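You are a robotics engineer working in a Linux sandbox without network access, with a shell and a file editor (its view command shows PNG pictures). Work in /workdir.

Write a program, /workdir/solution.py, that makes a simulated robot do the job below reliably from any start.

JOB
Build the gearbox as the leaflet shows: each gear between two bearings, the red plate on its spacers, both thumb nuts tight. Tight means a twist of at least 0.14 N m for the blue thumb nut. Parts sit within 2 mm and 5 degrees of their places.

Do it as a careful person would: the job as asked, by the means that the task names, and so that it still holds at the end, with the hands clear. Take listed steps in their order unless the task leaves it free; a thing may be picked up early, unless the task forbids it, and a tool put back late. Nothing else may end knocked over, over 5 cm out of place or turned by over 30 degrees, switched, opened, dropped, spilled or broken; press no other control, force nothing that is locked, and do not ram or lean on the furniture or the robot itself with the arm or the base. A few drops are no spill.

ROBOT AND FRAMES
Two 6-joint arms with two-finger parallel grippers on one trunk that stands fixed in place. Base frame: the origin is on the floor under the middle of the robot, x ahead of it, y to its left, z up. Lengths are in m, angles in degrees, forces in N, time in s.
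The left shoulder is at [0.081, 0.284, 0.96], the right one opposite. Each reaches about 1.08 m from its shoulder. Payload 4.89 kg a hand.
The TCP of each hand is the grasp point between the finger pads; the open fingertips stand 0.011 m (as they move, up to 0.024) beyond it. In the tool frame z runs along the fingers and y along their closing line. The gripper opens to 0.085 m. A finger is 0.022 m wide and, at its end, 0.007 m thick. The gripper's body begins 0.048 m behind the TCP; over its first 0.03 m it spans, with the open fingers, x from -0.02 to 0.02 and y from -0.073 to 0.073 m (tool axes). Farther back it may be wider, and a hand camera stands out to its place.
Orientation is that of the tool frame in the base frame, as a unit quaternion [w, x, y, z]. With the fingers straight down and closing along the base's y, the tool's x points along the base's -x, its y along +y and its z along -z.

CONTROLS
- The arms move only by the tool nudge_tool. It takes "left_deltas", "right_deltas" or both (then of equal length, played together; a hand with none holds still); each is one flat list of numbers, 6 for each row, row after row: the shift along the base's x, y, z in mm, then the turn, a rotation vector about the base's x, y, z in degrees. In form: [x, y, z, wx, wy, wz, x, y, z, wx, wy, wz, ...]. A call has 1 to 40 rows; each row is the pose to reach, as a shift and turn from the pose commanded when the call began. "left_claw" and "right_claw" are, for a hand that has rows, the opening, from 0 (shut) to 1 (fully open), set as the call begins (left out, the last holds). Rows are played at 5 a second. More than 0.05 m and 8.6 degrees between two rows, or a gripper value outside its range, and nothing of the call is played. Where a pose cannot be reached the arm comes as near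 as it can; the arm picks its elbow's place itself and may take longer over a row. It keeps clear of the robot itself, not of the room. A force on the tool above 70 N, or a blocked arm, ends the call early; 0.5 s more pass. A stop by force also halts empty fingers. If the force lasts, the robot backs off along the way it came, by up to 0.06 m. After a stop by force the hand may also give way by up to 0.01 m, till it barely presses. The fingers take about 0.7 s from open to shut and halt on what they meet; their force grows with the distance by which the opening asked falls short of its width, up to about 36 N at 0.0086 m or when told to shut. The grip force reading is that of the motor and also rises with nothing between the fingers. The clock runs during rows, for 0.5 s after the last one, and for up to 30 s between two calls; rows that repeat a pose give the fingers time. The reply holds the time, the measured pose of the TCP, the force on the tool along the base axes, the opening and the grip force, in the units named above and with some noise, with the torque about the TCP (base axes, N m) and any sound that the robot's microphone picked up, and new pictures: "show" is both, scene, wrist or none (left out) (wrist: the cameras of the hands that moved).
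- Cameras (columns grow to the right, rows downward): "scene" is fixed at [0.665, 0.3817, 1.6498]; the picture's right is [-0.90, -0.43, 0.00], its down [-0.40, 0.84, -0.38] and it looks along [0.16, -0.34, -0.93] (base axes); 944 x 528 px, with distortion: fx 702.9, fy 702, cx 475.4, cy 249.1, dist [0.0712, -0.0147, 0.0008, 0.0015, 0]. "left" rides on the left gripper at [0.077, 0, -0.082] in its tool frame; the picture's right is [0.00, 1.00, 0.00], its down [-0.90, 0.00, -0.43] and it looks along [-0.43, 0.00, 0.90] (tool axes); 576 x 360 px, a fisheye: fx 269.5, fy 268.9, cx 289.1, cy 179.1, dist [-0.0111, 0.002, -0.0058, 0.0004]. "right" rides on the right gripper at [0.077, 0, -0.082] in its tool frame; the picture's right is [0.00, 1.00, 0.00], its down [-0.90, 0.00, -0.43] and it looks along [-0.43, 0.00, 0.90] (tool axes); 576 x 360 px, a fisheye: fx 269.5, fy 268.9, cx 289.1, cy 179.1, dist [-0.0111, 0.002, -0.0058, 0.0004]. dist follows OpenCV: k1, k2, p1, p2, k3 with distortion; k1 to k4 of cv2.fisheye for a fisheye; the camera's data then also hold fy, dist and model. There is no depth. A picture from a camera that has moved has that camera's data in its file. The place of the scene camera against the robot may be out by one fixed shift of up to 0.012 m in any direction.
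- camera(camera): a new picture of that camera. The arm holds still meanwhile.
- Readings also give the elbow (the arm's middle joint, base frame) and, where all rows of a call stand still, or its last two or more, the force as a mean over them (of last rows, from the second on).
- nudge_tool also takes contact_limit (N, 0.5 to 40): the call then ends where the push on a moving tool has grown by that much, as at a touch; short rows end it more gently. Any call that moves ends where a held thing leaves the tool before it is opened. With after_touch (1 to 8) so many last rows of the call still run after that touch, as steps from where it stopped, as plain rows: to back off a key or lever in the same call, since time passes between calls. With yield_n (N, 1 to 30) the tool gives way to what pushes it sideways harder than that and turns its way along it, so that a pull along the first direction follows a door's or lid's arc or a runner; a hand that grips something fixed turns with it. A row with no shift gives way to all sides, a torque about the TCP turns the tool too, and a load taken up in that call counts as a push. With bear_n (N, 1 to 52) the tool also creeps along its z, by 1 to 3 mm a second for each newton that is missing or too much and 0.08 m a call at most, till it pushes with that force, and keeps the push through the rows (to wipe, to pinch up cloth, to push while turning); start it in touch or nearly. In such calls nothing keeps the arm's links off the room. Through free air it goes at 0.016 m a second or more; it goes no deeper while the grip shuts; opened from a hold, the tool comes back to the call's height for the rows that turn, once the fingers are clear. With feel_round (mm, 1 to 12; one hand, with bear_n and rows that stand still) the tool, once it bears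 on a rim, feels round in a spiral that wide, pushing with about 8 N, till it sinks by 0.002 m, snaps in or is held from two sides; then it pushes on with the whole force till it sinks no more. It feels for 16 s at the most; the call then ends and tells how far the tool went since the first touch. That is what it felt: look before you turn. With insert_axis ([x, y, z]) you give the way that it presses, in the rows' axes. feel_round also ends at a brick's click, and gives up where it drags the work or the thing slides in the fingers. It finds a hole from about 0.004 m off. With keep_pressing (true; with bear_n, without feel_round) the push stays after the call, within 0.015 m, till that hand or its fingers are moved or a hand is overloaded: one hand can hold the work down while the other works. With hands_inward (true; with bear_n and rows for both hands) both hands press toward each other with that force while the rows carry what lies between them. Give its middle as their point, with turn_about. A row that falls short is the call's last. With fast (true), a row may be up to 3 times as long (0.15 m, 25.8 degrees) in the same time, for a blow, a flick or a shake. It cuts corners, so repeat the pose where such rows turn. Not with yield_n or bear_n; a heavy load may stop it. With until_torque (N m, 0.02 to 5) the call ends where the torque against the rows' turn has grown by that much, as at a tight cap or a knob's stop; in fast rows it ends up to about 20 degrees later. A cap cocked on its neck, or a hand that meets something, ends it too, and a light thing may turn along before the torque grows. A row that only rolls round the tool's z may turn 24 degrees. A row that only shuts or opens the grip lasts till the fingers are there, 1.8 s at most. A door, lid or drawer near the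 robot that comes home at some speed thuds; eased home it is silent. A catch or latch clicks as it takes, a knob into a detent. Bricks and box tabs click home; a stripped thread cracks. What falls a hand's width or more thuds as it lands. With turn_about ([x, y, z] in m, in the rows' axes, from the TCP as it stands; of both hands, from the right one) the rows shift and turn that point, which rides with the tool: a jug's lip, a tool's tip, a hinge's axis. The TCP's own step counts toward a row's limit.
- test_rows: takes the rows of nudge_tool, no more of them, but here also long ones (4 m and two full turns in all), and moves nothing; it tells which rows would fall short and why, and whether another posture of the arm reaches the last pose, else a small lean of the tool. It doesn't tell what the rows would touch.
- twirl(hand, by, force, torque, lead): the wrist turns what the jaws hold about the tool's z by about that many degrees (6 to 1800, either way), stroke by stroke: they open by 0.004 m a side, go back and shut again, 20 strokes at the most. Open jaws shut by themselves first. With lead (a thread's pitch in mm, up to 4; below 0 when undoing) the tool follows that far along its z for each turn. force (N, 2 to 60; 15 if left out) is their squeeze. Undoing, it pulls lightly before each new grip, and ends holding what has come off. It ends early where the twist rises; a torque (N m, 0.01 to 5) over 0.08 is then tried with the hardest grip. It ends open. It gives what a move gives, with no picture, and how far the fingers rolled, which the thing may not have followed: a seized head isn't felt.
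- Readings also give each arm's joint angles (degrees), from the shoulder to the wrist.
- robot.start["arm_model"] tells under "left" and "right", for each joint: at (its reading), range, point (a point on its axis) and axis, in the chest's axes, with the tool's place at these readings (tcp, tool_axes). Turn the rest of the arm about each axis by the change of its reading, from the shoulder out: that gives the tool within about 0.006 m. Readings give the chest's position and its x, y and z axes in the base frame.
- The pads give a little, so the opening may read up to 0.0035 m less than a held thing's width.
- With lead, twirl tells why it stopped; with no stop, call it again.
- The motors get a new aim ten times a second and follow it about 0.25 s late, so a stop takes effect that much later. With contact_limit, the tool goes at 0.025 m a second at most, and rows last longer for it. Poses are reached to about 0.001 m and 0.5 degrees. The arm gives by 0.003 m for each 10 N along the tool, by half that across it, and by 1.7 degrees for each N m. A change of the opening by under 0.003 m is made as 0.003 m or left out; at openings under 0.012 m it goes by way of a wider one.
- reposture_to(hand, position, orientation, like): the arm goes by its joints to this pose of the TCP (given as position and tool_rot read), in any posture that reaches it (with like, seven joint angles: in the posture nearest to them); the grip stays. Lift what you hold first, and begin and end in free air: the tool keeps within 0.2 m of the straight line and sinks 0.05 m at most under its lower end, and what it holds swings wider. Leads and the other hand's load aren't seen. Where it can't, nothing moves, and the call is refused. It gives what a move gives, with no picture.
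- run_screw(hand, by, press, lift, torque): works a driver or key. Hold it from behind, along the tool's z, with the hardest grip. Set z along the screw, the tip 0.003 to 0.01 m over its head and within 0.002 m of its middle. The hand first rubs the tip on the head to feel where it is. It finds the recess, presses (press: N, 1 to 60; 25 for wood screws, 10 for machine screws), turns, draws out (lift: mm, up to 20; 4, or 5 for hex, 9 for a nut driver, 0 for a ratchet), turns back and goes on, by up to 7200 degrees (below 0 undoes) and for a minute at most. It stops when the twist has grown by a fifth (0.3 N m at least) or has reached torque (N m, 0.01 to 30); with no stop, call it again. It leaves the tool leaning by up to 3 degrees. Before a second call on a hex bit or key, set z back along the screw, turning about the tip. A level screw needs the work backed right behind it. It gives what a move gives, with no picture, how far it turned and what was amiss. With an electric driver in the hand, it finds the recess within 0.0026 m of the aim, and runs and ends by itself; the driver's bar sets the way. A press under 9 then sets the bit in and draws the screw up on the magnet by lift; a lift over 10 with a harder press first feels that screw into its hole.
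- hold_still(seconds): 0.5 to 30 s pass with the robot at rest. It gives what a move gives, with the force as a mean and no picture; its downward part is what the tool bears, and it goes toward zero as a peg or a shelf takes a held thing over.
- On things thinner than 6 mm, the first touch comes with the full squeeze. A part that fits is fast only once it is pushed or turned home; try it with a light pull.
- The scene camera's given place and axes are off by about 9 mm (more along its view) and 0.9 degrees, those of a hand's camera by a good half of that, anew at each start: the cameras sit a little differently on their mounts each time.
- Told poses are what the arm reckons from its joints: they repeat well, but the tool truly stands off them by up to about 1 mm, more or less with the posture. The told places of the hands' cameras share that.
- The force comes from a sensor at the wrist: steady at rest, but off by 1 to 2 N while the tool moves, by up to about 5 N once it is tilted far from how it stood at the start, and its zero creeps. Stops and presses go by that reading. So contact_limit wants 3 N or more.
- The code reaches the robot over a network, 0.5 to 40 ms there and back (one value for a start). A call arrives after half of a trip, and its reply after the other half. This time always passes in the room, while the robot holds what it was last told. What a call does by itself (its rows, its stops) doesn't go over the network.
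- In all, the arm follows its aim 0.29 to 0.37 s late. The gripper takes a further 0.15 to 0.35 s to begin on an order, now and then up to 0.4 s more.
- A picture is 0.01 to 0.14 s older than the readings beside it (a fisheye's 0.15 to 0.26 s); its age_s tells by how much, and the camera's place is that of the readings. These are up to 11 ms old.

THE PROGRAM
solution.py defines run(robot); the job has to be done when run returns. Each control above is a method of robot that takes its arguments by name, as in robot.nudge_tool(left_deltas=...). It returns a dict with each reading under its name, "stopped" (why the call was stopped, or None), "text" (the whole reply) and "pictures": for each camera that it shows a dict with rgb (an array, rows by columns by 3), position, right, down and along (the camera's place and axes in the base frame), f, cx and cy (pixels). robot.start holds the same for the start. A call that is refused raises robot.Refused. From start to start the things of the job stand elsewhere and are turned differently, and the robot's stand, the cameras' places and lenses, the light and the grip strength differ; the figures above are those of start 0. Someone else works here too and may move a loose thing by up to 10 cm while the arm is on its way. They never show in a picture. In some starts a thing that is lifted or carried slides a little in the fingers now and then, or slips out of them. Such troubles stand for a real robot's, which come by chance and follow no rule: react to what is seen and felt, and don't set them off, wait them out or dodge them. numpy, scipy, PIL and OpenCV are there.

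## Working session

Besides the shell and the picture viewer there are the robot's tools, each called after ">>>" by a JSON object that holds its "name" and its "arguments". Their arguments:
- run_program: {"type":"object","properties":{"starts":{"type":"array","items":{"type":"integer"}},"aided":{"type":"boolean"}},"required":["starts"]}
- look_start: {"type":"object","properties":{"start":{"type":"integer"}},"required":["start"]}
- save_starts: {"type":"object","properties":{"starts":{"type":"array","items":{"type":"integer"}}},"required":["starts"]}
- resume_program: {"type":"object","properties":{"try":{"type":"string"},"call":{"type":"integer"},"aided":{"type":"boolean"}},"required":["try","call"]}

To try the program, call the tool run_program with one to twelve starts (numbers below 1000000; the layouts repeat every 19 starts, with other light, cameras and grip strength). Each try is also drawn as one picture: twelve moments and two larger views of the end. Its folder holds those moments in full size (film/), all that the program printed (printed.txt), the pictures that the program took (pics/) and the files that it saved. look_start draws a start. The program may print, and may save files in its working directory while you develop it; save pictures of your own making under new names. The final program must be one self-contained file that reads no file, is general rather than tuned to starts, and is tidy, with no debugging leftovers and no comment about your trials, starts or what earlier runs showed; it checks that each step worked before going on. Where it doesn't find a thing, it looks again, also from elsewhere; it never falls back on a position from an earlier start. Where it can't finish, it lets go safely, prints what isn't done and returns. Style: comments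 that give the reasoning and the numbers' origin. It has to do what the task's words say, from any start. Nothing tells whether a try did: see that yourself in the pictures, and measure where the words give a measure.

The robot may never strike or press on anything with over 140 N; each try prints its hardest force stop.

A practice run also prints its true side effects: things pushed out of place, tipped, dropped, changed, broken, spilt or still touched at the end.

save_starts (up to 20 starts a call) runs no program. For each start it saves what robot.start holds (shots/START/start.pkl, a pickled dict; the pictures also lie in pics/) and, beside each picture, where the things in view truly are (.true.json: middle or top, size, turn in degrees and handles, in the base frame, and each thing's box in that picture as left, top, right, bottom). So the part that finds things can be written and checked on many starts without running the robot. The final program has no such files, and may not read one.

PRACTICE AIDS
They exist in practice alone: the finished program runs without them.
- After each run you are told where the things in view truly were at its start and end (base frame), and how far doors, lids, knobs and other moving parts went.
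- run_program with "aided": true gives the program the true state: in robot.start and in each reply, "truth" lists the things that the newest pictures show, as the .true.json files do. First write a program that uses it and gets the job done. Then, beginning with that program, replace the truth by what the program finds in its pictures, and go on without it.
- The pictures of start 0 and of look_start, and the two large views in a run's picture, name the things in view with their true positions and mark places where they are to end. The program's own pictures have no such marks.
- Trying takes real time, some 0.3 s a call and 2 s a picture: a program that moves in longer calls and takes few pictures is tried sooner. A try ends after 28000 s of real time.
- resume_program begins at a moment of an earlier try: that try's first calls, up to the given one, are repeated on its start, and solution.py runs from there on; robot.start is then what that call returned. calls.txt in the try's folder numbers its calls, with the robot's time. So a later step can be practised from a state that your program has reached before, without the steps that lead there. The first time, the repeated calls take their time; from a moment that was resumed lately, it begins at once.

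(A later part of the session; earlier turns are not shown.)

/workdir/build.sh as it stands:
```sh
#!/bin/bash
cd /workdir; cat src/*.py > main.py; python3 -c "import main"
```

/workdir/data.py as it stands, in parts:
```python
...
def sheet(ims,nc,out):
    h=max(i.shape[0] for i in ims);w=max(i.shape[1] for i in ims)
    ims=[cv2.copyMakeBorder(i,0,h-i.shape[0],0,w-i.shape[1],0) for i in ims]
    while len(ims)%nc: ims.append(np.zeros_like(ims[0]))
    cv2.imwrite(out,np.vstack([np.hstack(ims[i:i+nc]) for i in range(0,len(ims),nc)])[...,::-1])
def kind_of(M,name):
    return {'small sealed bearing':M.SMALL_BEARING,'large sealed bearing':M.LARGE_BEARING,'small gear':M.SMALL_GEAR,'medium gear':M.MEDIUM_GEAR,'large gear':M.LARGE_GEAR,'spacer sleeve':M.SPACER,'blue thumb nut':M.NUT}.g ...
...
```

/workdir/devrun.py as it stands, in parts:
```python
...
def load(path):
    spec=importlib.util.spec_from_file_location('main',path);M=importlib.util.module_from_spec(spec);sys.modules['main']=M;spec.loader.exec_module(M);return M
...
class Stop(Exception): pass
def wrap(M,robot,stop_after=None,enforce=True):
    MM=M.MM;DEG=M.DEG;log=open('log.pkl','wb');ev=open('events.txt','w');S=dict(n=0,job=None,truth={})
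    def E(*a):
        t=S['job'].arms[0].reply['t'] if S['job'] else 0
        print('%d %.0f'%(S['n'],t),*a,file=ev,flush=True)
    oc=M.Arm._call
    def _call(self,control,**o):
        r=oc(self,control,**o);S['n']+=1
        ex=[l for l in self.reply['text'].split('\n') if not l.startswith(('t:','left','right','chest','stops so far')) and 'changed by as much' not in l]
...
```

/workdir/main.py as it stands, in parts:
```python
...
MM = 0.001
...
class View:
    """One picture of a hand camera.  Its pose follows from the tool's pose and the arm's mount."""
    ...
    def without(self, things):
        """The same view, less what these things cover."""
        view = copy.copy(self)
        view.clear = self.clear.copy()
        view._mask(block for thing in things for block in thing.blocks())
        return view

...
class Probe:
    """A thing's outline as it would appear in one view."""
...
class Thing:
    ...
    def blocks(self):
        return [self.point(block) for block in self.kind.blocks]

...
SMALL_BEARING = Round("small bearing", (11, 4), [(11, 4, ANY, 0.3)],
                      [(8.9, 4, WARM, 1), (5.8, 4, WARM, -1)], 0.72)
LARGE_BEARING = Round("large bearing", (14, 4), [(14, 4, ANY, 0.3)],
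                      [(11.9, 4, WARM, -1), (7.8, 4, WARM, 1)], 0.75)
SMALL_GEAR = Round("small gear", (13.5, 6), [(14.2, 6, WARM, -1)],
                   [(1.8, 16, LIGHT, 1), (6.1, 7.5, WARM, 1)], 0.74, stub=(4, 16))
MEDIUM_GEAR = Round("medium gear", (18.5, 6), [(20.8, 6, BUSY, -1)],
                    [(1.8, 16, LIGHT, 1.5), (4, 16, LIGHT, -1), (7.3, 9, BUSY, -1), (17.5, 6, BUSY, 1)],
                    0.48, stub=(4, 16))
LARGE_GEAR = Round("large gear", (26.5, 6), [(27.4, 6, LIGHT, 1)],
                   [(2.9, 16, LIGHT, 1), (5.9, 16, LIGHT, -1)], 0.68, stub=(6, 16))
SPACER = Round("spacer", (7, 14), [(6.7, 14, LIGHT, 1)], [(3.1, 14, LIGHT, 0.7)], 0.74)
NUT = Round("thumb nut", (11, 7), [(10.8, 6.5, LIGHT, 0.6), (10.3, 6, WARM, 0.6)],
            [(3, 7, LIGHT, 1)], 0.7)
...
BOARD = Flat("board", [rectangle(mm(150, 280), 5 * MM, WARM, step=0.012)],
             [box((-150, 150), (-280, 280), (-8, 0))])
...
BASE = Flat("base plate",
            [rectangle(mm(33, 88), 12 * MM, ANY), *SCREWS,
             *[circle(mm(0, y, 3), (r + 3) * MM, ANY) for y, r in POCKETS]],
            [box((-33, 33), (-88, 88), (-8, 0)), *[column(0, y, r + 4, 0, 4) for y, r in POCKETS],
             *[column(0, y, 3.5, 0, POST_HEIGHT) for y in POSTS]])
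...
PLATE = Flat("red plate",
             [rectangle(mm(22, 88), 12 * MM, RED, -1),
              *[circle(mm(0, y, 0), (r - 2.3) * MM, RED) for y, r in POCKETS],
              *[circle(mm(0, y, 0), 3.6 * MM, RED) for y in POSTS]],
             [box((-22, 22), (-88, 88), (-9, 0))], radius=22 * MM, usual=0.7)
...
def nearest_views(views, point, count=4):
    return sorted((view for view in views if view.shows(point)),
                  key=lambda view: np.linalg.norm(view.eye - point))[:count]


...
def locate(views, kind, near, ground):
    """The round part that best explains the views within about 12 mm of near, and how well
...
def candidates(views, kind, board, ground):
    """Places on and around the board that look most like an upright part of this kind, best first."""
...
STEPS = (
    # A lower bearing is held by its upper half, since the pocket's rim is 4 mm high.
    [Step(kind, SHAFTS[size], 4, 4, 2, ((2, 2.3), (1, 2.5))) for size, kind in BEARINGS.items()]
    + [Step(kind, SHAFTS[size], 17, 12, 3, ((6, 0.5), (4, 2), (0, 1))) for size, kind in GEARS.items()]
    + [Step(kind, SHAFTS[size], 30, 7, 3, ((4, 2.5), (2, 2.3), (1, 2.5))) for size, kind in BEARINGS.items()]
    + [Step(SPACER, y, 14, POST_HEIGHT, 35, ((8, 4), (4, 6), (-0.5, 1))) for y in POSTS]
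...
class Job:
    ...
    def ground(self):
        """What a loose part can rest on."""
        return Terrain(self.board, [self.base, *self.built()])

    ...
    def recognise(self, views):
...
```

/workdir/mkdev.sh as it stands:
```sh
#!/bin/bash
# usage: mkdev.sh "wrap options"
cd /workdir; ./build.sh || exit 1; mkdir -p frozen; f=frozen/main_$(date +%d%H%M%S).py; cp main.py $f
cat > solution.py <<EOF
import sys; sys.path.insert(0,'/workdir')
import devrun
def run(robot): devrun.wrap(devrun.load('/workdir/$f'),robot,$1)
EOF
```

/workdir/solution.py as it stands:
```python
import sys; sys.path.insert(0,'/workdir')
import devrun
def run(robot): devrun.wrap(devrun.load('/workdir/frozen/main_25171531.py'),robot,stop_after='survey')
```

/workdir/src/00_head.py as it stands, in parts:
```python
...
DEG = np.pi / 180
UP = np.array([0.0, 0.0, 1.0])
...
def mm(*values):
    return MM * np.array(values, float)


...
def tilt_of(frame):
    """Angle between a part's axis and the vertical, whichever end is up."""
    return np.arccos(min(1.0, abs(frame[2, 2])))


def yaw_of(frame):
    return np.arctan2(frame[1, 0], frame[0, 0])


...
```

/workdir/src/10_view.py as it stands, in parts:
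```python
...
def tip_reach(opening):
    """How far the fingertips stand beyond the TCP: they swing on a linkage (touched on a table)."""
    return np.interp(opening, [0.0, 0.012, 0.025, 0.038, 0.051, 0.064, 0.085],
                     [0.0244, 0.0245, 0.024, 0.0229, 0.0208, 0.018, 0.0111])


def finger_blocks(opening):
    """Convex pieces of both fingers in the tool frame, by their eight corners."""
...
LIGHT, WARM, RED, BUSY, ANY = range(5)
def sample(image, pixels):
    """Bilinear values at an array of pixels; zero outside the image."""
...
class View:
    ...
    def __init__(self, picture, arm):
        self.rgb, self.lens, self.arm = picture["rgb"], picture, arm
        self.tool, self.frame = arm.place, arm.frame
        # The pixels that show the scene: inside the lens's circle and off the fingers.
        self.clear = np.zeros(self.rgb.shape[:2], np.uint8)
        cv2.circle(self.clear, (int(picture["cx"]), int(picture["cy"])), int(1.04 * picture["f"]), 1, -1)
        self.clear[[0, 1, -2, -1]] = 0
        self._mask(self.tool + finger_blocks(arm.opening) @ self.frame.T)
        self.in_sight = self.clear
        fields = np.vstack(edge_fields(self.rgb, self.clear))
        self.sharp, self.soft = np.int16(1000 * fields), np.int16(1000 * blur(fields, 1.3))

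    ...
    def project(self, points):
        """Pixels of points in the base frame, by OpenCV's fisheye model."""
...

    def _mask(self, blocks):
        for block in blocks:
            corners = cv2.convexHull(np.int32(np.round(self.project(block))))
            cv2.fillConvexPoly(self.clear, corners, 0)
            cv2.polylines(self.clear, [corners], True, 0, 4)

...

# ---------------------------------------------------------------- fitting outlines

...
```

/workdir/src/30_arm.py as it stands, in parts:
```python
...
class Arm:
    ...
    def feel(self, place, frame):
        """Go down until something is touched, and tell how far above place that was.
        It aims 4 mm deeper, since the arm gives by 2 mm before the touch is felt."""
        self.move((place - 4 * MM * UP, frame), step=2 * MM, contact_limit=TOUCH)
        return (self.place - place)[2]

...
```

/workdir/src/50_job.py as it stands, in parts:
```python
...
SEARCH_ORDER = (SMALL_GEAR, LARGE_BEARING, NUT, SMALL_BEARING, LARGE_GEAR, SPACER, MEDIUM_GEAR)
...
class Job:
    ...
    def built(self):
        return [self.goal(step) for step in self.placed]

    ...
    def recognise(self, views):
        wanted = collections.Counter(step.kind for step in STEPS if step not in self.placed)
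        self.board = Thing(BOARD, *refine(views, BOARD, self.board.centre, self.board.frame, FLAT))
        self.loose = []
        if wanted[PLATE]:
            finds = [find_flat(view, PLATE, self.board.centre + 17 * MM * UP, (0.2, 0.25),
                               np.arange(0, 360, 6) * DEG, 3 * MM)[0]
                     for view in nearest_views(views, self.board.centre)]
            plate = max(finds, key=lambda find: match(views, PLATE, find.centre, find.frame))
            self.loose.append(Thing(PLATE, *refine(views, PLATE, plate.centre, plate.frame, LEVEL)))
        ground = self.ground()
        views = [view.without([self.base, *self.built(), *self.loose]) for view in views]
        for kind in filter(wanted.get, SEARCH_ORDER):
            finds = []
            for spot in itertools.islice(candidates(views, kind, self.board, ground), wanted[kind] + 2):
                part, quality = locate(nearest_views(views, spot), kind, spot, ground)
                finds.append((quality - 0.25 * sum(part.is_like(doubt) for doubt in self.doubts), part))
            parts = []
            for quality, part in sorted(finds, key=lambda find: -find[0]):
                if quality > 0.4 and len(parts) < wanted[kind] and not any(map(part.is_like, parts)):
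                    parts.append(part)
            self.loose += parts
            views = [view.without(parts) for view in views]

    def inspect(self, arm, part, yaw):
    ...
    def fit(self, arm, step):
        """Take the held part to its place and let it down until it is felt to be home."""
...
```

```bash
cd /workdir; cat runs/011_start7/events.txt runs/011_start2/events.txt
```

```text
8 25  feel -0.7 lat [ 0.2 -0.5] [-0.6, 0.3, 0.6] 
9 26 cal right [ 8.2495e+02 -4.0000e-02  7.5541e+02] yaw 0.04 [ 74.2   3.6 -78. ]
16 49  feel -1.1 lat [ 0.3 -0.4] [0.9, -1.6, 2.4] NO TOUCH
17 50 cal left [824.96  -0.89 755.12] yaw 0.32 [ 81.5   4.7 -83.9]
30 79 survey red plate [705.   0. 763.] 0; small gear [700. -40. 767.] 0; large bearing [ 790. -155.  752.] 0; large bearing [ 791. -225.  751.] 0; thumb nut [909. -40. 754.] 0; thumb nut [909.  40. 754.] 0; small bearing [777. 144. 751.] 0; small bearing [789. 226. 752.] 0; small bearing [715. 161. 751.] 0; small bearing [726. 226. 752.] 0; large gear [792.   6. 773.] 77; spacer [953. -35. 753.] 0; spacer [625.  90. 745.] 86; medium gear [682.  -5. 764.] 65
9 29  feel -0.1 lat [-0. -0.] [-0.9, 1.0, 0.7] 
10 30 cal right [875.27  50.36 755.7 ] yaw -0.18 [ 79.1  -0.  -74. ]
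17 54  feel -0.6 lat [ 0.7 -0.6] [0.4, -0.7, 2.7] NO TOUCH
18 55 cal left [875.16  50.12 755.11] yaw -0.27 [ 83.9   6.4 -82.4]
31 85 survey red plate [755.  50. 763.] 0; small gear [747. 100. 760.] 78; large bearing [ 832. -122.  751.] 0; large bearing [ 840. -175.  751.] 0; thumb nut [959.  10. 754.] 0; thumb nut [959.  90. 754.] 0; small bearing [782. 270. 751.] 0; small bearing [765. 210. 751.] 0; small bearing [821. 259. 751.] 0; small bearing [840. 210. 751.] 0; large gear [857.  59. 782.] 65; spacer [1002.  -15.  754.] 0; spacer [ 883. -182.  762.] 0; medium gear [764.  66. 779.] 59
```

```bash
cd /workdir; cat > logs.py <<'E'
import pickle,glob,json,numpy as np,cv2
import main as M
from main import *
from data import sheet,draw,kind_of
KINDS={k.name:k for k in(SMALL_BEARING,LARGE_BEARING,SMALL_GEAR,MEDIUM_GEAR,LARGE_GEAR,SPACER,NUT,PLATE,BASE,BOARD)}
def records(d):
    f=open(glob.glob(f'/workdir/runs/{d}')[0]+'/log.pkl','rb')
    while True:
        try: yield pickle.load(f)
        except Exception: return
class FA: pass
def view(r):
    a=FA();a.place,a.frame,a.opening=r['place'],r['frame'],r['opening'];a.camera_at,a.camera_axes=r['mount']
    p=dict(r['picture']);p['rgb']=cv2.imdecode(p['rgb'],1);v=View(p,a);v.r=r;return v
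def thing(t): return Thing(KINDS[t[0]],t[1],t[2])
def job_at(r):
    j=Job.__new__(Job);j.base=thing(r['base']);j.board=thing(r['board']);j.placed=[STEPS[i] for i in r['placed']];j.doubts=[];j.loose=[thing(t) for t in r['loose']];return j
def first_survey(d):
    out=[]
    for r in records(d):
        if r['tag']=='survey': out.append(r)
        elif out: break
    return out[:12]
def truth_of(rs):
    T={}
    for r in rs:
        for t in r['truth'] or []: T[(t['name'],tuple(t['centre']))]=t
    return list(T.values())
def start_truth(d):
    k=int(d.split('start')[1])%19;T={}
    for f in glob.glob(f'/workdir/shots/{k}/pics/*.true.json'):
        for t in json.load(open(f))['things']: T[(t['name'],tuple(t['centre']))]=t
    return list(T.values())
E
export OMP_NUM_THREADS=1 OPENBLAS_NUM_THREADS=1; python3 - <<'E'
from logs import *
rs=first_survey('011_start7');V=[view(r) for r in rs];j=job_at(rs[-1]);j.recognise(V)
cov=[v.without([j.base,j.loose[0]]) for v in V]
sheet([np.uint8(v.rgb*(0.5+0.5*c.clear[...,None]))[::1,::1] for v,c in zip(V,cov)],3,'v/a.png')
g=j.ground();T=truth_of(rs)
for kind in SMALL_GEAR,LARGE_GEAR,MEDIUM_GEAR:
    print(kind.name,[t['centre'] for t in T if kind_of(M,t['name']) is kind])
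    for spot in itertools.islice(candidates(cov,kind,j.board,g),4):
        vs=nearest_views(cov,spot);p,q=locate(vs,kind,spot,g);print('  ',np.round(spot/MM),np.round(p.centre/MM),round(q,2),[round(Probe(v,kind,p.centre,p.frame).seen) for v in vs])
E
```

```text
small gear [[0.875, 0.225, 0.767]]
   [698.  49. 763.] [699.  58. 763.] 0.5 [0, 6, 0, 1]
   [698. -46. 763.] [700. -40. 767.] 0.73 [0, 7, 0, 4]
   [698.  19. 763.] [689.   7. 754.] 0.09 [0, 14, 0, 14]
   [701. -76. 763.] [709. -74. 759.] 0.0 [0, 0, 0, 0]
large gear [[0.866, -0.149, 0.764]]
   [810. -20. 771.] [813. -25. 770.] 0.62 [0, 7, 4, 2]
   [808.  50. 771.] [808.  41. 761.] 0.5 [13, 0, 7, 4]
   [810.  17. 771.] [792.   6. 773.] 0.83 [0, 28, 18, 0]
   [810. -53. 771.] [813. -41. 765.] 0.45 [10, 0, 8, 6]
medium gear [[0.875, 0.155, 0.767]]
   [693. -28. 763.] [692. -32. 763.] 0.7 [14, 5, 15, 6]
   [693.   2. 763.] [682.  -5. 764.] 0.86 [2, 25, 26, 4]
   [693.  34. 763.] [691.  38. 761.] 0.68 [12, 4, 15, 10]
   [690.  59. 763.] [700.  74. 755.] 0.91 [28, 22, 18, 22]
```

View /workdir/v/a.png

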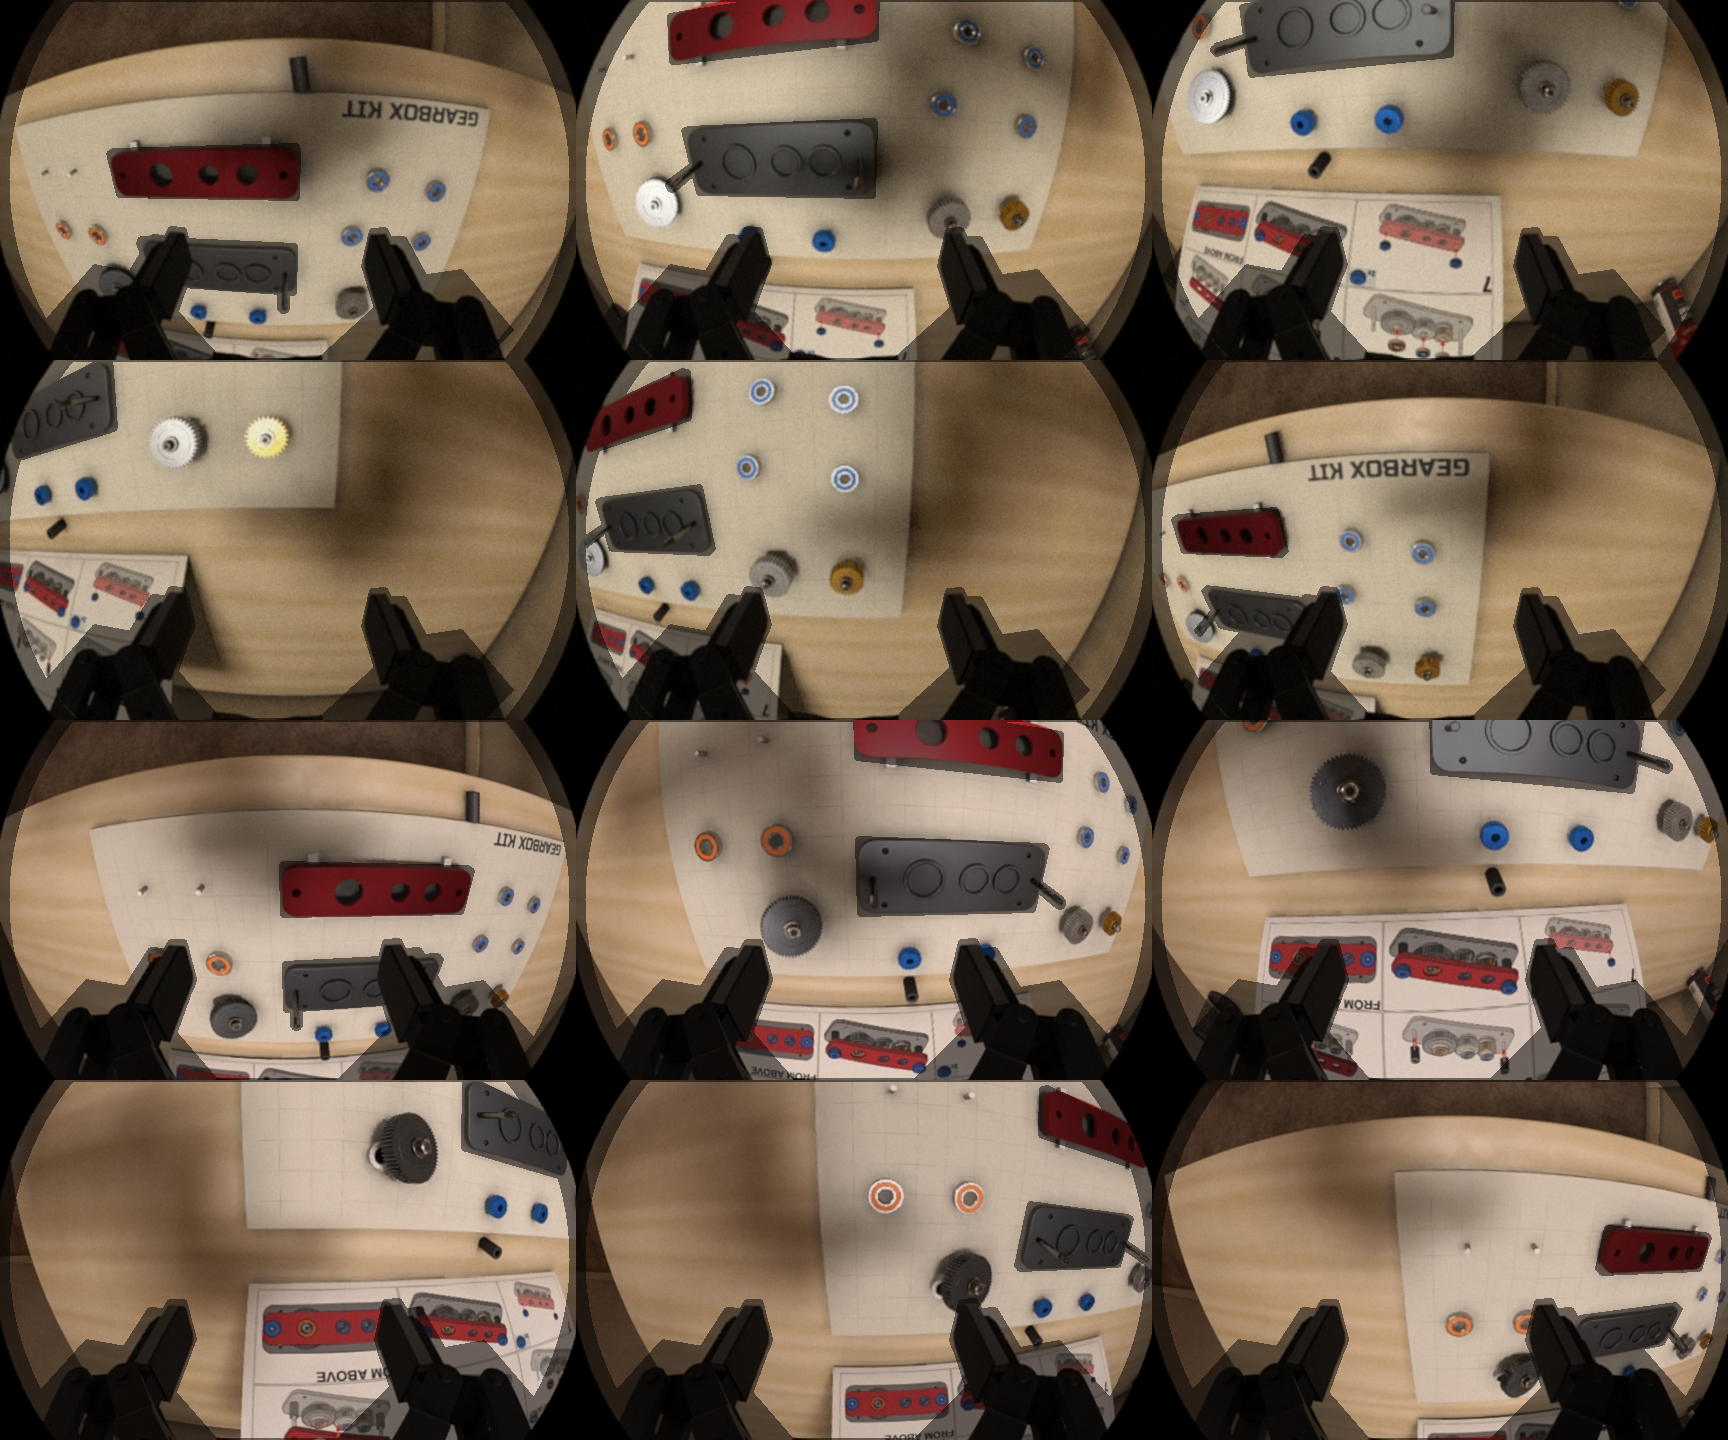

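```bash
cd /workdir; python3 - <<'E'
p='src/10_view.py';s=open(p).read()
a=s.index('    def _mask(');b=s.index('# ---------------------------------------------------------------- fitting')
s=s[:a]+'''    def uncovered(self, blocks):
        """The pixels that these convex blocks leave free."""
        free = np.ones(self.rgb.shape[:2], np.uint8)
        for block in blocks:
            corners = cv2.convexHull(np.int32(np.round(self.project(block))))
            cv2.fillConvexPoly(free, corners, 0)
            cv2.polylines(free, [corners], True, 0, 4)
        return free

    def without(self, things):
        """The same view, in which what these things cover counts neither for nor against a fit."""
        view = copy.copy(self)
        view.clear = self.clear * self.uncovered(block for thing in things for block in thing.blocks())
        return view

    def erase(self, things):
        """Wipe out these things' edges, so that nothing else is made of them."""
        free = np.tile(self.uncovered(block for thing in things for block in thing.blocks()), (ANY + 1, 1))
        self.sharp[free == 0] = self.soft[free == 0] = 0

    def shows(self, points):
        return sample(self.clear, self.project(points)) > 0


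'''+s[b:]
s=s.replace("        self._mask(self.tool + finger_blocks(arm.opening) @ self.frame.T)\n        self.in_sight = self.clear\n","        self.clear *= self.uncovered(self.tool + finger_blocks(arm.opening) @ self.frame.T)\n")
open(p,'w').write(s)
p='src/50_job.py';s=open(p).read()
s=s.replace("        views = [view.without([self.base, *self.built(), *self.loose]) for view in views]\n        for kind in filter(wanted.get, SEARCH_ORDER):\n","        parts = [self.base, *self.built(), *self.loose]\n        for kind in filter(wanted.get, SEARCH_ORDER):\n            for view in views:\n                view.erase(parts)\n")
s=s.replace("            views = [view.without(parts) for view in views]\n","")
open(p,'w').write(s)
p='src/30_arm.py';s=open(p).read()
s=s.replace("It aims 4 mm deeper, since the arm gives by 2 mm before the touch is felt.","It aims 6 mm deeper, since the arm gives by 2 mm and lags by 3 mm.").replace("place - 4 * MM * UP","place - 6 * MM * UP")
open(p,'w').write(s)
p='src/00_head.py';s=open(p).read()
s=s.replace("[0.0244, 0.0245,","[0.0238, 0.0245,")
open(p,'w').write(s)
E
grep -n "0.0245" src/*.py; sed -i 's/\[0.0244, 0.0245,/[0.0238, 0.0245,/' src/10_view.py; ./build.sh
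cat > t_survey.py <<'E'
from logs import *
import sys,time
for d in sys.argv[1:]:
    rs=first_survey(d);V=[view(r) for r in rs];j=job_at(rs[-1]);t0=time.time()
    Q={};ol=M.locate
    def loc(*a):
        p,q=ol(*a);Q.setdefault(p.kind,[]).append((p,q));return p,q
    M.locate=loc;j.recognise(V);M.locate=ol
    T=start_truth(d);line=d[4:]
    for kind in SEARCH_ORDER:
        tr=[t for t in T if kind_of(M,t['name']) is kind];line+=' |'+kind.name[0]+kind.name.split()[-1][0];false=0
        for p,q in Q[kind]:
            t=min(tr,key=lambda t:np.linalg.norm(t['centre']-p.centre));e=np.linalg.norm(t['centre']-p.centre)/MM;dt=tilt_of(p.frame)/DEG-t['tilt']
            if p in j.loose: line+=' %.2f'%q+('WRONG' if e>12 else '' if e<2.5 and abs(dt)<6 else '(%.1f,%d)'%(e,dt))
            elif e>12: false=max(false,q)
        line+=' x%.1f'%false
    pl=[t for t in T if 'top plate' in t['name']][0]
    print(line,np.round((j.loose[0].centre-pl['centre'])/MM),'%.0f'%(yaw_of(j.loose[0].frame)/DEG),'%.0fs'%(time.time()-t0),flush=True)
E
export OMP_NUM_THREADS=1 OPENBLAS_NUM_THREADS=1; python3 t_survey.py 011_start7 011_start2
```

```text
src/10_view.py:9:                     [0.0244, 0.0245, 0.024, 0.0229, 0.0208, 0.018, 0.0111])
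start7 |sg 0.78 x0.4 |lb 0.93 1.07 x0.4 |tn 1.05 1.06 x0.6 |sb 0.91 0.93 0.91 0.93 x0.4 |lg 0.91 x0.4 |ss 1.02 0.97 x0.3 |mg 0.87 x0.7 [0. 0. 3.] 0 15s
start2 |sg 1.00 x0.4 |lb 1.07 1.06 x0.3 |tn 1.09 1.04 x0.5 |sb 1.06 1.06 1.06 1.01 x0.4 |lg 1.06 x0.4 |ss 1.08 1.08 x0.5 |mg 1.01 x0.8 [0. 0. 3.] -0 12s
```

```bash
cd /workdir; sed -i "s/^def wrap(M,robot,stop_after=None,enforce=True):/def wrap(M,robot,stop_after=None,enforce=True):\n    np.set_printoptions(suppress=True,linewidth=200)/" devrun.py; ./mkdev.sh "enforce=False"
```

```text
(no output)
```

>>> {"name": "run_program", "arguments": {"starts": [1,7,2,18], "aided": true}}

```text
start 1: the program ran to its end; ended at 2505 s after 439 calls; force stops 0; side effects: none; picture: runs/012_start1/film.png
truly, at the start (base frame, m): small sealed bearing middle [0.778, 0.236, 0.752], turned -44.0 degrees; small sealed bearing middle [0.79, 0.16, 0.752], turned -90.0 degrees; small gear middle [0.875, 0.225, 0.767], turned -90.0 degrees; small sealed bearing middle [0.718, 0.243, 0.752], turned -177.0 degrees; small sealed bearing middle [0.715, 0.16, 0.752], turned -90.0 degrees; medium gear middle [0.875, 0.155, 0.767], turned -90.0 degrees; large sealed bearing middle [0.79, -0.155, 0.752], turned -90.0 degrees; large sealed bearing middle [0.79, -0.225, 0.752], turned -90.0 degrees; large gear middle [0.875, -0.17, 0.767], turned -90.0 degrees; gearbox top plate middle [0.705, 0.0, 0.76], turned -90.0 degrees; spacer sleeve middle [0.708, -0.12, 0.762], turned -55.0 degrees; spacer sleeve middle [0.645, -0.245, 0.762], turned -128.0 degrees; blue thumb nut middle [0.908, 0.04, 0.755], turned -90.0 degrees; blue thumb nut middle [0.903, -0.029, 0.755], turned -57.0 degrees; gearbox kit board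 middle [0.79, 0.0, 0.751], turned -90.0 degrees; gearbox base plate middle [0.825, 0.0, 0.777], turned -90.0 degrees
truly, at the end (base frame, m): small sealed bearing middle [0.824, 0.044, 0.786], turned -151.0 degrees; small gear middle [0.824, 0.044, 0.773], turned 163.0 degrees; small sealed bearing middle [0.814, 0.012, 0.786], turned 78.0 degrees; medium gear middle [0.814, 0.012, 0.773], turned 173.0 degrees; large sealed bearing middle [0.801, -0.032, 0.786], turned -16.0 degrees; large gear middle [0.801, -0.033, 0.773], turned -27.0 degrees; gearbox top plate middle [0.811, 0.0, 0.789], turned -107.0 degrees; spacer sleeve middle [0.789, -0.073, 0.77], turned -53.0 degrees; blue thumb nut middle [0.84, 0.115, 0.759], turned -144.0 degrees; blue thumb nut middle [0.801, -0.036, 0.798], turned -172.0 degrees
[246] trying again: the thumb nut did not screw down
[272] trying again: the thumb nut did not screw down
[299] trying again: the thumb nut did not screw down
[327] trying again: the thumb nut did not screw down
[353] trying again: the thumb nut did not screw down
[379] trying again: the thumb nut did not screw down
[408] trying again: the thumb nut did not screw down
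[435] trying again: the thumb nut did not screw down
[437] stopped: it failed too often
[439] not done: tighten a thumb nut, tighten a thumb nut
real 5490 s, sim 2505 s

start 7: the program ran to its end; ended at 799 s after 324 calls; force stops 0; side effects: none; picture: runs/012_start7/film.png
truly, at the start (base frame, m): small sealed bearing middle [0.79, 0.225, 0.752], turned -90.0 degrees; small sealed bearing middle [0.777, 0.143, 0.752], turned 63.0 degrees; small gear middle [0.875, 0.225, 0.767], turned -90.0 degrees; small sealed bearing middle [0.727, 0.225, 0.752], turned 108.0 degrees; small sealed bearing middle [0.715, 0.16, 0.752], turned -90.0 degrees; medium gear middle [0.875, 0.155, 0.767], turned -90.0 degrees; large sealed bearing middle [0.79, -0.155, 0.752], turned -90.0 degrees; large sealed bearing middle [0.79, -0.225, 0.752], turned -90.0 degrees; large gear middle [0.866, -0.149, 0.764], turned -145.0 degrees; gearbox top plate middle [0.705, 0.0, 0.76], turned -90.0 degrees; spacer sleeve middle [0.625, 0.089, 0.746], turned 98.0 degrees; spacer sleeve middle [0.953, -0.035, 0.754], turned 86.0 degrees; blue thumb nut middle [0.908, 0.04, 0.755], turned -90.0 degrees; blue thumb nut middle [0.908, -0.04, 0.755], turned -90.0 degrees
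truly, at the end (base frame, m): small sealed bearing middle [0.824, 0.014, 0.786], turned -31.0 degrees; small sealed bearing middle [0.825, 0.046, 0.76], turned -15.0 degrees; small gear middle [0.825, 0.047, 0.773], turned -180.0 degrees; small sealed bearing middle [0.825, 0.047, 0.786], turned 28.0 degrees; medium gear middle [0.825, 0.014, 0.773], turned -170.0 degrees; large sealed bearing middle [0.825, -0.034, 0.786], turned 0.0 degrees; large gear middle [0.825, -0.033, 0.773], turned 14.0 degrees; gearbox top plate middle [0.705, 0.0, 0.76], turned -90.0 degrees; spacer sleeve middle [0.625, 0.089, 0.746], turned 98.0 degrees; spacer sleeve middle [0.825, -0.075, 0.77], turned 176.0 degrees; blue thumb nut middle [0.908, 0.04, 0.755], turned -90.0 degrees; blue thumb nut middle [0.908, -0.04, 0.755], turned -90.0 degrees
[99] trying again: the large gear is not where it was seen
[147] trying again: the fingers did not close on the small bearing
[208] trying again: no spacer was found that can be gripped
[223] trying again: no spacer was found that can be gripped
[240] trying again: the spacer is not where it was seen
[257] trying again: the spacer can't be gripped as it lies
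[274] trying again: the spacer is not where it was seen
[291] trying again: the spacer is not where it was seen
[306] trying again: no spacer was found that can be gripped
[321] trying again: no spacer was found that can be gripped
[323] stopped: it failed too often
[324] not done: fit a spacer, fit a red plate, fit a thumb nut, fit a thumb nut, tighten a thumb nut, tighten a thumb nut
real 937 s, sim 799 s

start 2: the program ran to its end; ended at 665 s after 270 calls; force stops 0; side effects: none; picture: runs/012_start2/film.png
truly, at the start (base frame, m): small sealed bearing middle [0.82, 0.259, 0.752], turned 2.0 degrees; small sealed bearing middle [0.84, 0.21, 0.752], turned -90.0 degrees; small gear middle [0.925, 0.275, 0.767], turned -90.0 degrees; small sealed bearing middle [0.781, 0.27, 0.752], turned 22.0 degrees; small sealed bearing middle [0.765, 0.21, 0.752], turned -90.0 degrees; medium gear middle [0.931, 0.192, 0.764], turned 156.0 degrees; large sealed bearing middle [0.832, -0.122, 0.752], turned -157.0 degrees; large sealed bearing middle [0.84, -0.175, 0.752], turned -90.0 degrees; large gear middle [0.925, -0.12, 0.767], turned -90.0 degrees; gearbox top plate middle [0.755, 0.05, 0.76], turned -90.0 degrees; spacer sleeve middle [1.002, -0.014, 0.754], turned -11.0 degrees; spacer sleeve middle [0.883, -0.182, 0.762], turned 43.0 degrees; blue thumb nut middle [0.958, 0.09, 0.755], turned -90.0 degrees; blue thumb nut middle [0.958, 0.01, 0.755], turned -90.0 degrees
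truly, at the end (base frame, m): small sealed bearing middle [0.875, 0.098, 0.786], turned -170.0 degrees; small gear middle [0.875, 0.098, 0.773], turned -180.0 degrees; small sealed bearing middle [0.875, 0.065, 0.786], turned -169.0 degrees; medium gear middle [0.875, 0.065, 0.773], turned 116.0 degrees; large sealed bearing middle [0.875, 0.019, 0.786], turned -40.0 degrees; large gear middle [0.875, 0.019, 0.773], turned -20.0 degrees; gearbox top plate middle [0.875, 0.051, 0.789], turned -90.0 degrees; spacer sleeve middle [0.875, 0.127, 0.77], turned 115.0 degrees; blue thumb nut middle [0.867, -0.012, 0.8], turned -138.0 degrees; blue thumb nut middle [0.873, 0.171, 0.755], turned 167.0 degrees
[174] trying again: the spacer can't be put in as it is held
[253] trying again: the thumb nut is out of reach
[255] trying again: the thumb nut is out of reach
[257] trying again: the thumb nut is out of reach
[259] trying again: the thumb nut is out of reach
[261] trying again: the thumb nut is out of reach
[263] trying again: the thumb nut is out of reach
[265] trying again: the thumb nut is out of reach
[267] trying again: the thumb nut is out of reach
[269] stopped: it failed too often
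[270] not done: tighten a thumb nut, tighten a thumb nut
real 789 s, sim 665 s

start 18: the program ran to its end; ended at 1942 s after 452 calls; force stops 0; side effects: none; picture: runs/012_start18/film.png
truly, at the start (base frame, m): small sealed bearing middle [0.79, 0.275, 0.752], turned -90.0 degrees; small sealed bearing middle [0.79, 0.223, 0.752], turned 54.0 degrees; small gear middle [0.897, 0.302, 0.761], turned -31.0 degrees; small sealed bearing middle [0.715, 0.275, 0.752], turned -90.0 degrees; small sealed bearing middle [0.715, 0.21, 0.752], turned -90.0 degrees; medium gear middle [0.875, 0.205, 0.767], turned -90.0 degrees; large sealed bearing middle [0.79, -0.105, 0.752], turned -90.0 degrees; large sealed bearing middle [0.79, -0.175, 0.752], turned -90.0 degrees; large gear middle [0.897, -0.132, 0.764], turned -170.0 degrees; gearbox top plate middle [0.705, 0.05, 0.76], turned -90.0 degrees; spacer sleeve middle [0.653, -0.082, 0.762], turned 165.0 degrees; spacer sleeve middle [0.912, -0.061, 0.762], turned -135.0 degrees; blue thumb nut middle [0.908, 0.09, 0.755], turned -90.0 degrees; blue thumb nut middle [0.895, 0.026, 0.755], turned -87.0 degrees; gearbox kit board middle [0.79, 0.05, 0.751], turned -90.0 degrees; gearbox base plate middle [0.825, 0.05, 0.777], turned -90.0 degrees
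truly, at the end (base frame, m): small sealed bearing middle [0.819, 0.1, 0.786], turned -53.0 degrees; small gear middle [0.819, 0.1, 0.773], turned -110.0 degrees; small sealed bearing middle [0.809, 0.068, 0.786], turned 174.0 degrees; medium gear middle [0.809, 0.069, 0.773], turned 173.0 degrees; large sealed bearing middle [0.796, 0.024, 0.786], turned -28.0 degrees; large gear middle [0.796, 0.024, 0.773], turned -84.0 degrees; gearbox top plate middle [0.806, 0.056, 0.789], turned -107.0 degrees; spacer sleeve middle [0.784, -0.017, 0.77], turned 90.0 degrees; blue thumb nut middle [0.794, 0.023, 0.799], turned 163.0 degrees; blue thumb nut middle [0.826, 0.189, 0.755], turned -157.0 degrees
[17] trying again: the left arm did not get there: it fell short
[100] trying again: the small gear can't be put in as it is held
[262] trying again: the right arm did not get there: stopped in row 5 (right hand): the force on the tool changed by as much as was asked; the commanded pose now lies on the row's line, as far along as the tool got
[289] trying again: the thumb nut did not screw down
[315] trying again: the thumb nut did not screw down
[342] trying again: the thumb nut did not screw down
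[369] trying again: the thumb nut did not screw down
[396] trying again: the thumb nut did not screw down
[422] trying again: the thumb nut did not screw down
[449] trying again: the thumb nut did not screw down
[451] stopped: it failed too often
[452] not done: tighten a thumb nut, tighten a thumb nut
real 3765 s, sim 1942 s
```

```bash
cd /workdir; cut -c1-200 runs/012_start1/events.txt | sed -n '6,135p' | grep -v " base " | sed 's/   */ /g' | head -95
```

```text
33 106 inspect right large bearing [ 790.3 -154.9 752.2] tilt 0.0 moved [ 0.3 0.4 -0.2] err [0.3 0.1 0.2] tilt 0
37 113 pick right lean 0 cost 0.9 True gap 0.0276
38 117 held [-1.1 0. 0.7] -1.9 q 1.00/0.94 err [ 0.2 0.3 -0.5] tilt 0
40 122 feel 0.2 lat [-0.1 -0.5] [-0.2, -0.5, 0.5] 
43 127 home large bearing -32.5 4 True err [0.1 0.8 0.2] tilt 0
45 133 inspect right small bearing [715.2 160.3 752.2] tilt 0.0 moved [-0.1 0.4 0. ] err [0.2 0.3 0.2] tilt 0
49 141 pick right lean 0 cost 0.9 True gap 0.022
50 144 held [-1.2 -0. 2. ] -2.1 q 0.97/0.93 err [ 0.3 0.4 -0. ] tilt 0
51 146 held [ 0.1 0. -0.2] 0.4 q 0.96/0.96 err [-0. 1.7 -2.1] tilt 2
53 152 feel -1.7 lat [-0.2 0.7] [-0.1, -0.2, 0.3] 
56 156 home small bearing 12.9 4 True err [0.3 1.3 0.2] tilt 0
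59 166 inspect left small bearing [790.1 160.1 752.2] tilt 0.0 moved [-0.2 0.1 -0. ] err [0.1 0.1 0.2] tilt 0
63 174 pick left lean 0 cost 0.9 True gap 0.0216
64 178 held [-1.3 -0. 0.8] -2.4 q 1.00/0.95 err [0.8 0.1 0.2] tilt 0
65 180 held [-0.1 0. 0.3] 0.5 q 1.00/1.00 err [ 0. -1.4 -0.9] tilt 2
67 185 feel -0.4 lat [ 0. -0.4] [0.2, 0.0, 1.1] 
70 189 home small bearing 45.75 4 True err [ 0.1 -0.2 0.2] tilt 0
73 199 inspect left medium gear [875.3 155.3 767.2] tilt 0.0 moved [ 0.2 0.6 -0.6] err [0.3 0.3 0.2] tilt 0
77 207 pick left lean 0 cost 0.2 True gap 0.0364
78 211 held [-1.2 0. -0.7] -0.3 q 0.95/0.26 err [-0.3 0.6 -0.5] tilt 1
80 217 feel -0.8 lat [-0.1 0.1] [-0.1, 0.4, 1.4] 
83 221 home medium gear 12.9 17 True err [0.4 0.8 0.2] tilt 0
85 227 inspect left small gear [875.2 225. 767.4] tilt 0.0 moved [-0.2 0. -0.4] err [ 0.2 -0. 0.4] tilt 0
89 234 pick left lean 0 cost 1.2 True gap 0.0268
90 239 held [ 1. -0. -0.9] 0.5 q 0.77/0.75 err [ 0. -0.5 0.4] tilt 1
92 244 feel 0.3 lat [-0. -0.3] [-0.5, 0.2, 1.5] 
95 248 home small gear 45.75 17 True err [ 0.1 -0.1 0.2] tilt 0
98 258 inspect right large gear [ 875. -170. 767.4] tilt 0.0 moved [-0.3 0. 0.1] err [ 0. -0. 0.4] tilt 0
102 267 pick right lean 0 cost 0.2 True gap 0.052
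103 271 held [-1.5 -0. 0.6] 0.7 q 0.79/0.57 err [ 0.4 -0.3 -0.4] tilt 1
104 272 held [-0.2 -0. 0.2] 0.1 q 0.77/0.77 err [ 0.3 0.7 -0.7] tilt 1
106 278 feel -0.8 lat [-0. -0.2] [-0.1, -0.5, 0.5] 
109 281 home large gear -32.5 17 True err [1.6 1. 0.2] tilt 0
111 287 inspect right large bearing [ 790.2 -225. 752.2] tilt 0.0 moved [0.1 0.2 0. ] err [0.2 0. 0.2] tilt 0
115 295 pick right lean 0 cost 0.2 True gap 0.028
116 299 held [-2.1 0. 1.7] -1.8 q 0.98/0.86 err [-0.4 -0.6 0.2] tilt 0
117 301 held [ 0.1 -0. -0.2] 0.2 q 0.97/0.97 err [-0.1 1.3 -1.6] tilt 1
119 306 feel -1.4 lat [-0. -0.2] [-0.6, -0.9, -0.1] 
122 310 home large bearing -32.5 30 True err [0.2 1.9 0.2] tilt 0
125 320 inspect left small bearing [718.4 243. 752.2] tilt 0.0 moved [ 0.2 0.1 -0.1] err [0.4 0. 0.2] tilt 0
129 328 pick left lean 0 cost 1.2 True gap 0.022
130 332 held [-0.8 -0. 0.5] -1.5 q 0.98/0.95 err [-0.1 0.3 0.7] tilt 0
132 337 feel 0.1 lat [ 0.1 -0.4] [-0.6, 0.1, 1.4] 
135 341 home small bearing 12.9 30 True err [ 0.4 -0.2 0.2] tilt 0
137 347 inspect left small bearing [778.4 236.3 752.2] tilt 0.0 moved [ 0.2 0.3 -0.1] err [0.4 0.3 0.2] tilt 0
141 355 pick left lean 0 cost 1.2 True gap 0.0212
142 360 held [-1.7 -0. 1.7] -3.5 q 1.00/0.95 err [ 0.6 -0.5 -0.4] tilt 1
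143 361 held [ 0.4 0. -0.5] 0.9 q 1.00/1.00 err [-0. -2. -2.2] tilt 4
145 365 feel 5.0 lat [1. 0.5] [-0.8, 0.8, 0.8] 
147 369 feel -1.5 lat [-0.1 -0.7] [-0.4, 0.5, 1.0] 
150 373 home small bearing 45.75 30 True err [ 0.2 -0.1 0.2] tilt 0
153 385 inspect right spacer [ 645.2 -245.2 762.2] tilt 0.0 moved [-0.2 -0.1 -0.3] err [ 0.2 -0.2 0.2] tilt 0
157 393 pick right lean 0 cost 3.2 True gap 0.0136
158 397 held [ 0.5 0. -1.3] -0.7 q 0.52/0.46 err [ 0.1 0.9 -0.8] tilt 1
160 405 feel -0.8 lat [0.2 0.1] [-0.3, -0.6, 0.8] 
164 413 home spacer -76 14 False err [ 0.4 -0. 0.2] tilt 0
167 424 inspect left spacer [ 708.2 -119.9 762.2] tilt 0.0 moved [ 0. 0.2 -0.1] err [0.2 0.1 0.2] tilt 0
171 432 pick left lean 0 cost 3.2 True gap 0.0132
172 436 held [ 2.4 0. -3.2] -2.8 q 0.72/0.71 err [ 0.2 -0.5 0.2] tilt 1
173 437 held [-1. 0. 1.2] 0.4 q 0.65/0.63 err [0.3 1.6 3.1] tilt 2
174 439 held [ 0.5 -0. -0.6] 0.1 q 0.66/0.67 err [0.5 0.6 1.8] tilt 2
176 447 feel 2.3 lat [-0.1 0.6] [0.2, 1.0, 1.1] 
179 451 home spacer 76 14 True err [ 0.6 -0. 0.2] tilt 0
182 460 inspect left red plate [705. 0.1 764.8] tilt 0.0 moved [-0.4 0.4 0.8] err [0. 0.1 4.8] tilt 0
186 468 pick left lean 0 cost 0.4 True gap 0.044
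187 470 held [-0.3 0. 0.4] 0.1 q 1.18/1.16 err [0.5 0.6 5.5] tilt 1
189 475 feel 0.7 lat [ 0.5 -0.6] [-0.7, 1.1, 0.3] 
192 479 home red plate 0 37 True err [0.6 0.2 4.2] tilt 0
194 488 inspect left thumb nut [903.5 -29. 755.2] tilt 0.0 moved [ 0. 0.3 -0.4] err [ 0.5 -0. 0.2] tilt 0
198 496 pick left lean -15 cost 2.4 True gap 0.0216
199 500 held [-12.7 0. 12.2] -8.7 q 0.87/0.18 err [ 0.2 0.4 -1.3] tilt 0
200 502 held [ 1.2 -0. -1.3] 0.7 q 0.84/0.83 err [ 3. -13.4 -12.1] tilt 10
201 504 held [-1. -0. 1.1] -0.4 q 0.87/0.85 err [ 2.4 -12.4 -10.4] tilt 9
203 508 feel -6.4 lat [0.6 0.1] [0.4, 0.2, 0.0] NO TOUCH
207 515 home thumb nut -76 50 False err [ 1. -13.4 4.2] tilt 25
209 522 inspect left thumb nut [908.7 40.3 756.6] tilt 7.8 moved [0.1 0.6 0.9] err [0.7 0.3 1.6] tilt 0
213 531 pick left lean -5 cost 1.6 True gap 0.022
214 536 held [-6.5 -0. 8.9] -0.4 q 0.77/0.52 err [ 0.7 -0.9 0.8] tilt 8
215 538 held [-0.4 0. 0.4] -0.3 q 0.77/0.78 err [ 0.6 -8.2 -7. ] tilt 8
217 542 feel -3.8 lat [0.9 0.7] [-0.1, 1.4, 3.5] NO TOUCH
221 549 home thumb nut 76 50 False err [-14.6 -39.6 47.2] tilt 90
225 560 feel 4.8 lat [ 0.9 -0.8] [0.2, -0.8, -0.1] 
229 623 call right ['fingers rolled: 413.0', 'strokes: 7', 'stopped: the grip shut on nothing'] [ 0.8249 -0.0766 0.8296] [0.11, -0.05, 0.01]
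233 631 feel -1.6 lat [-0.2 0.1] [-0.4, -0.6, 0.5] 
237 720 call right ['fingers rolled: 842.0', 'strokes: 10'] [ 0.8248 -0.0755 0.8186] [0.05, 0.05, -0.01]
241 730 feel -1.6 lat [ 0.1 -0.2] [0.3, -0.5, 0.1] 
```

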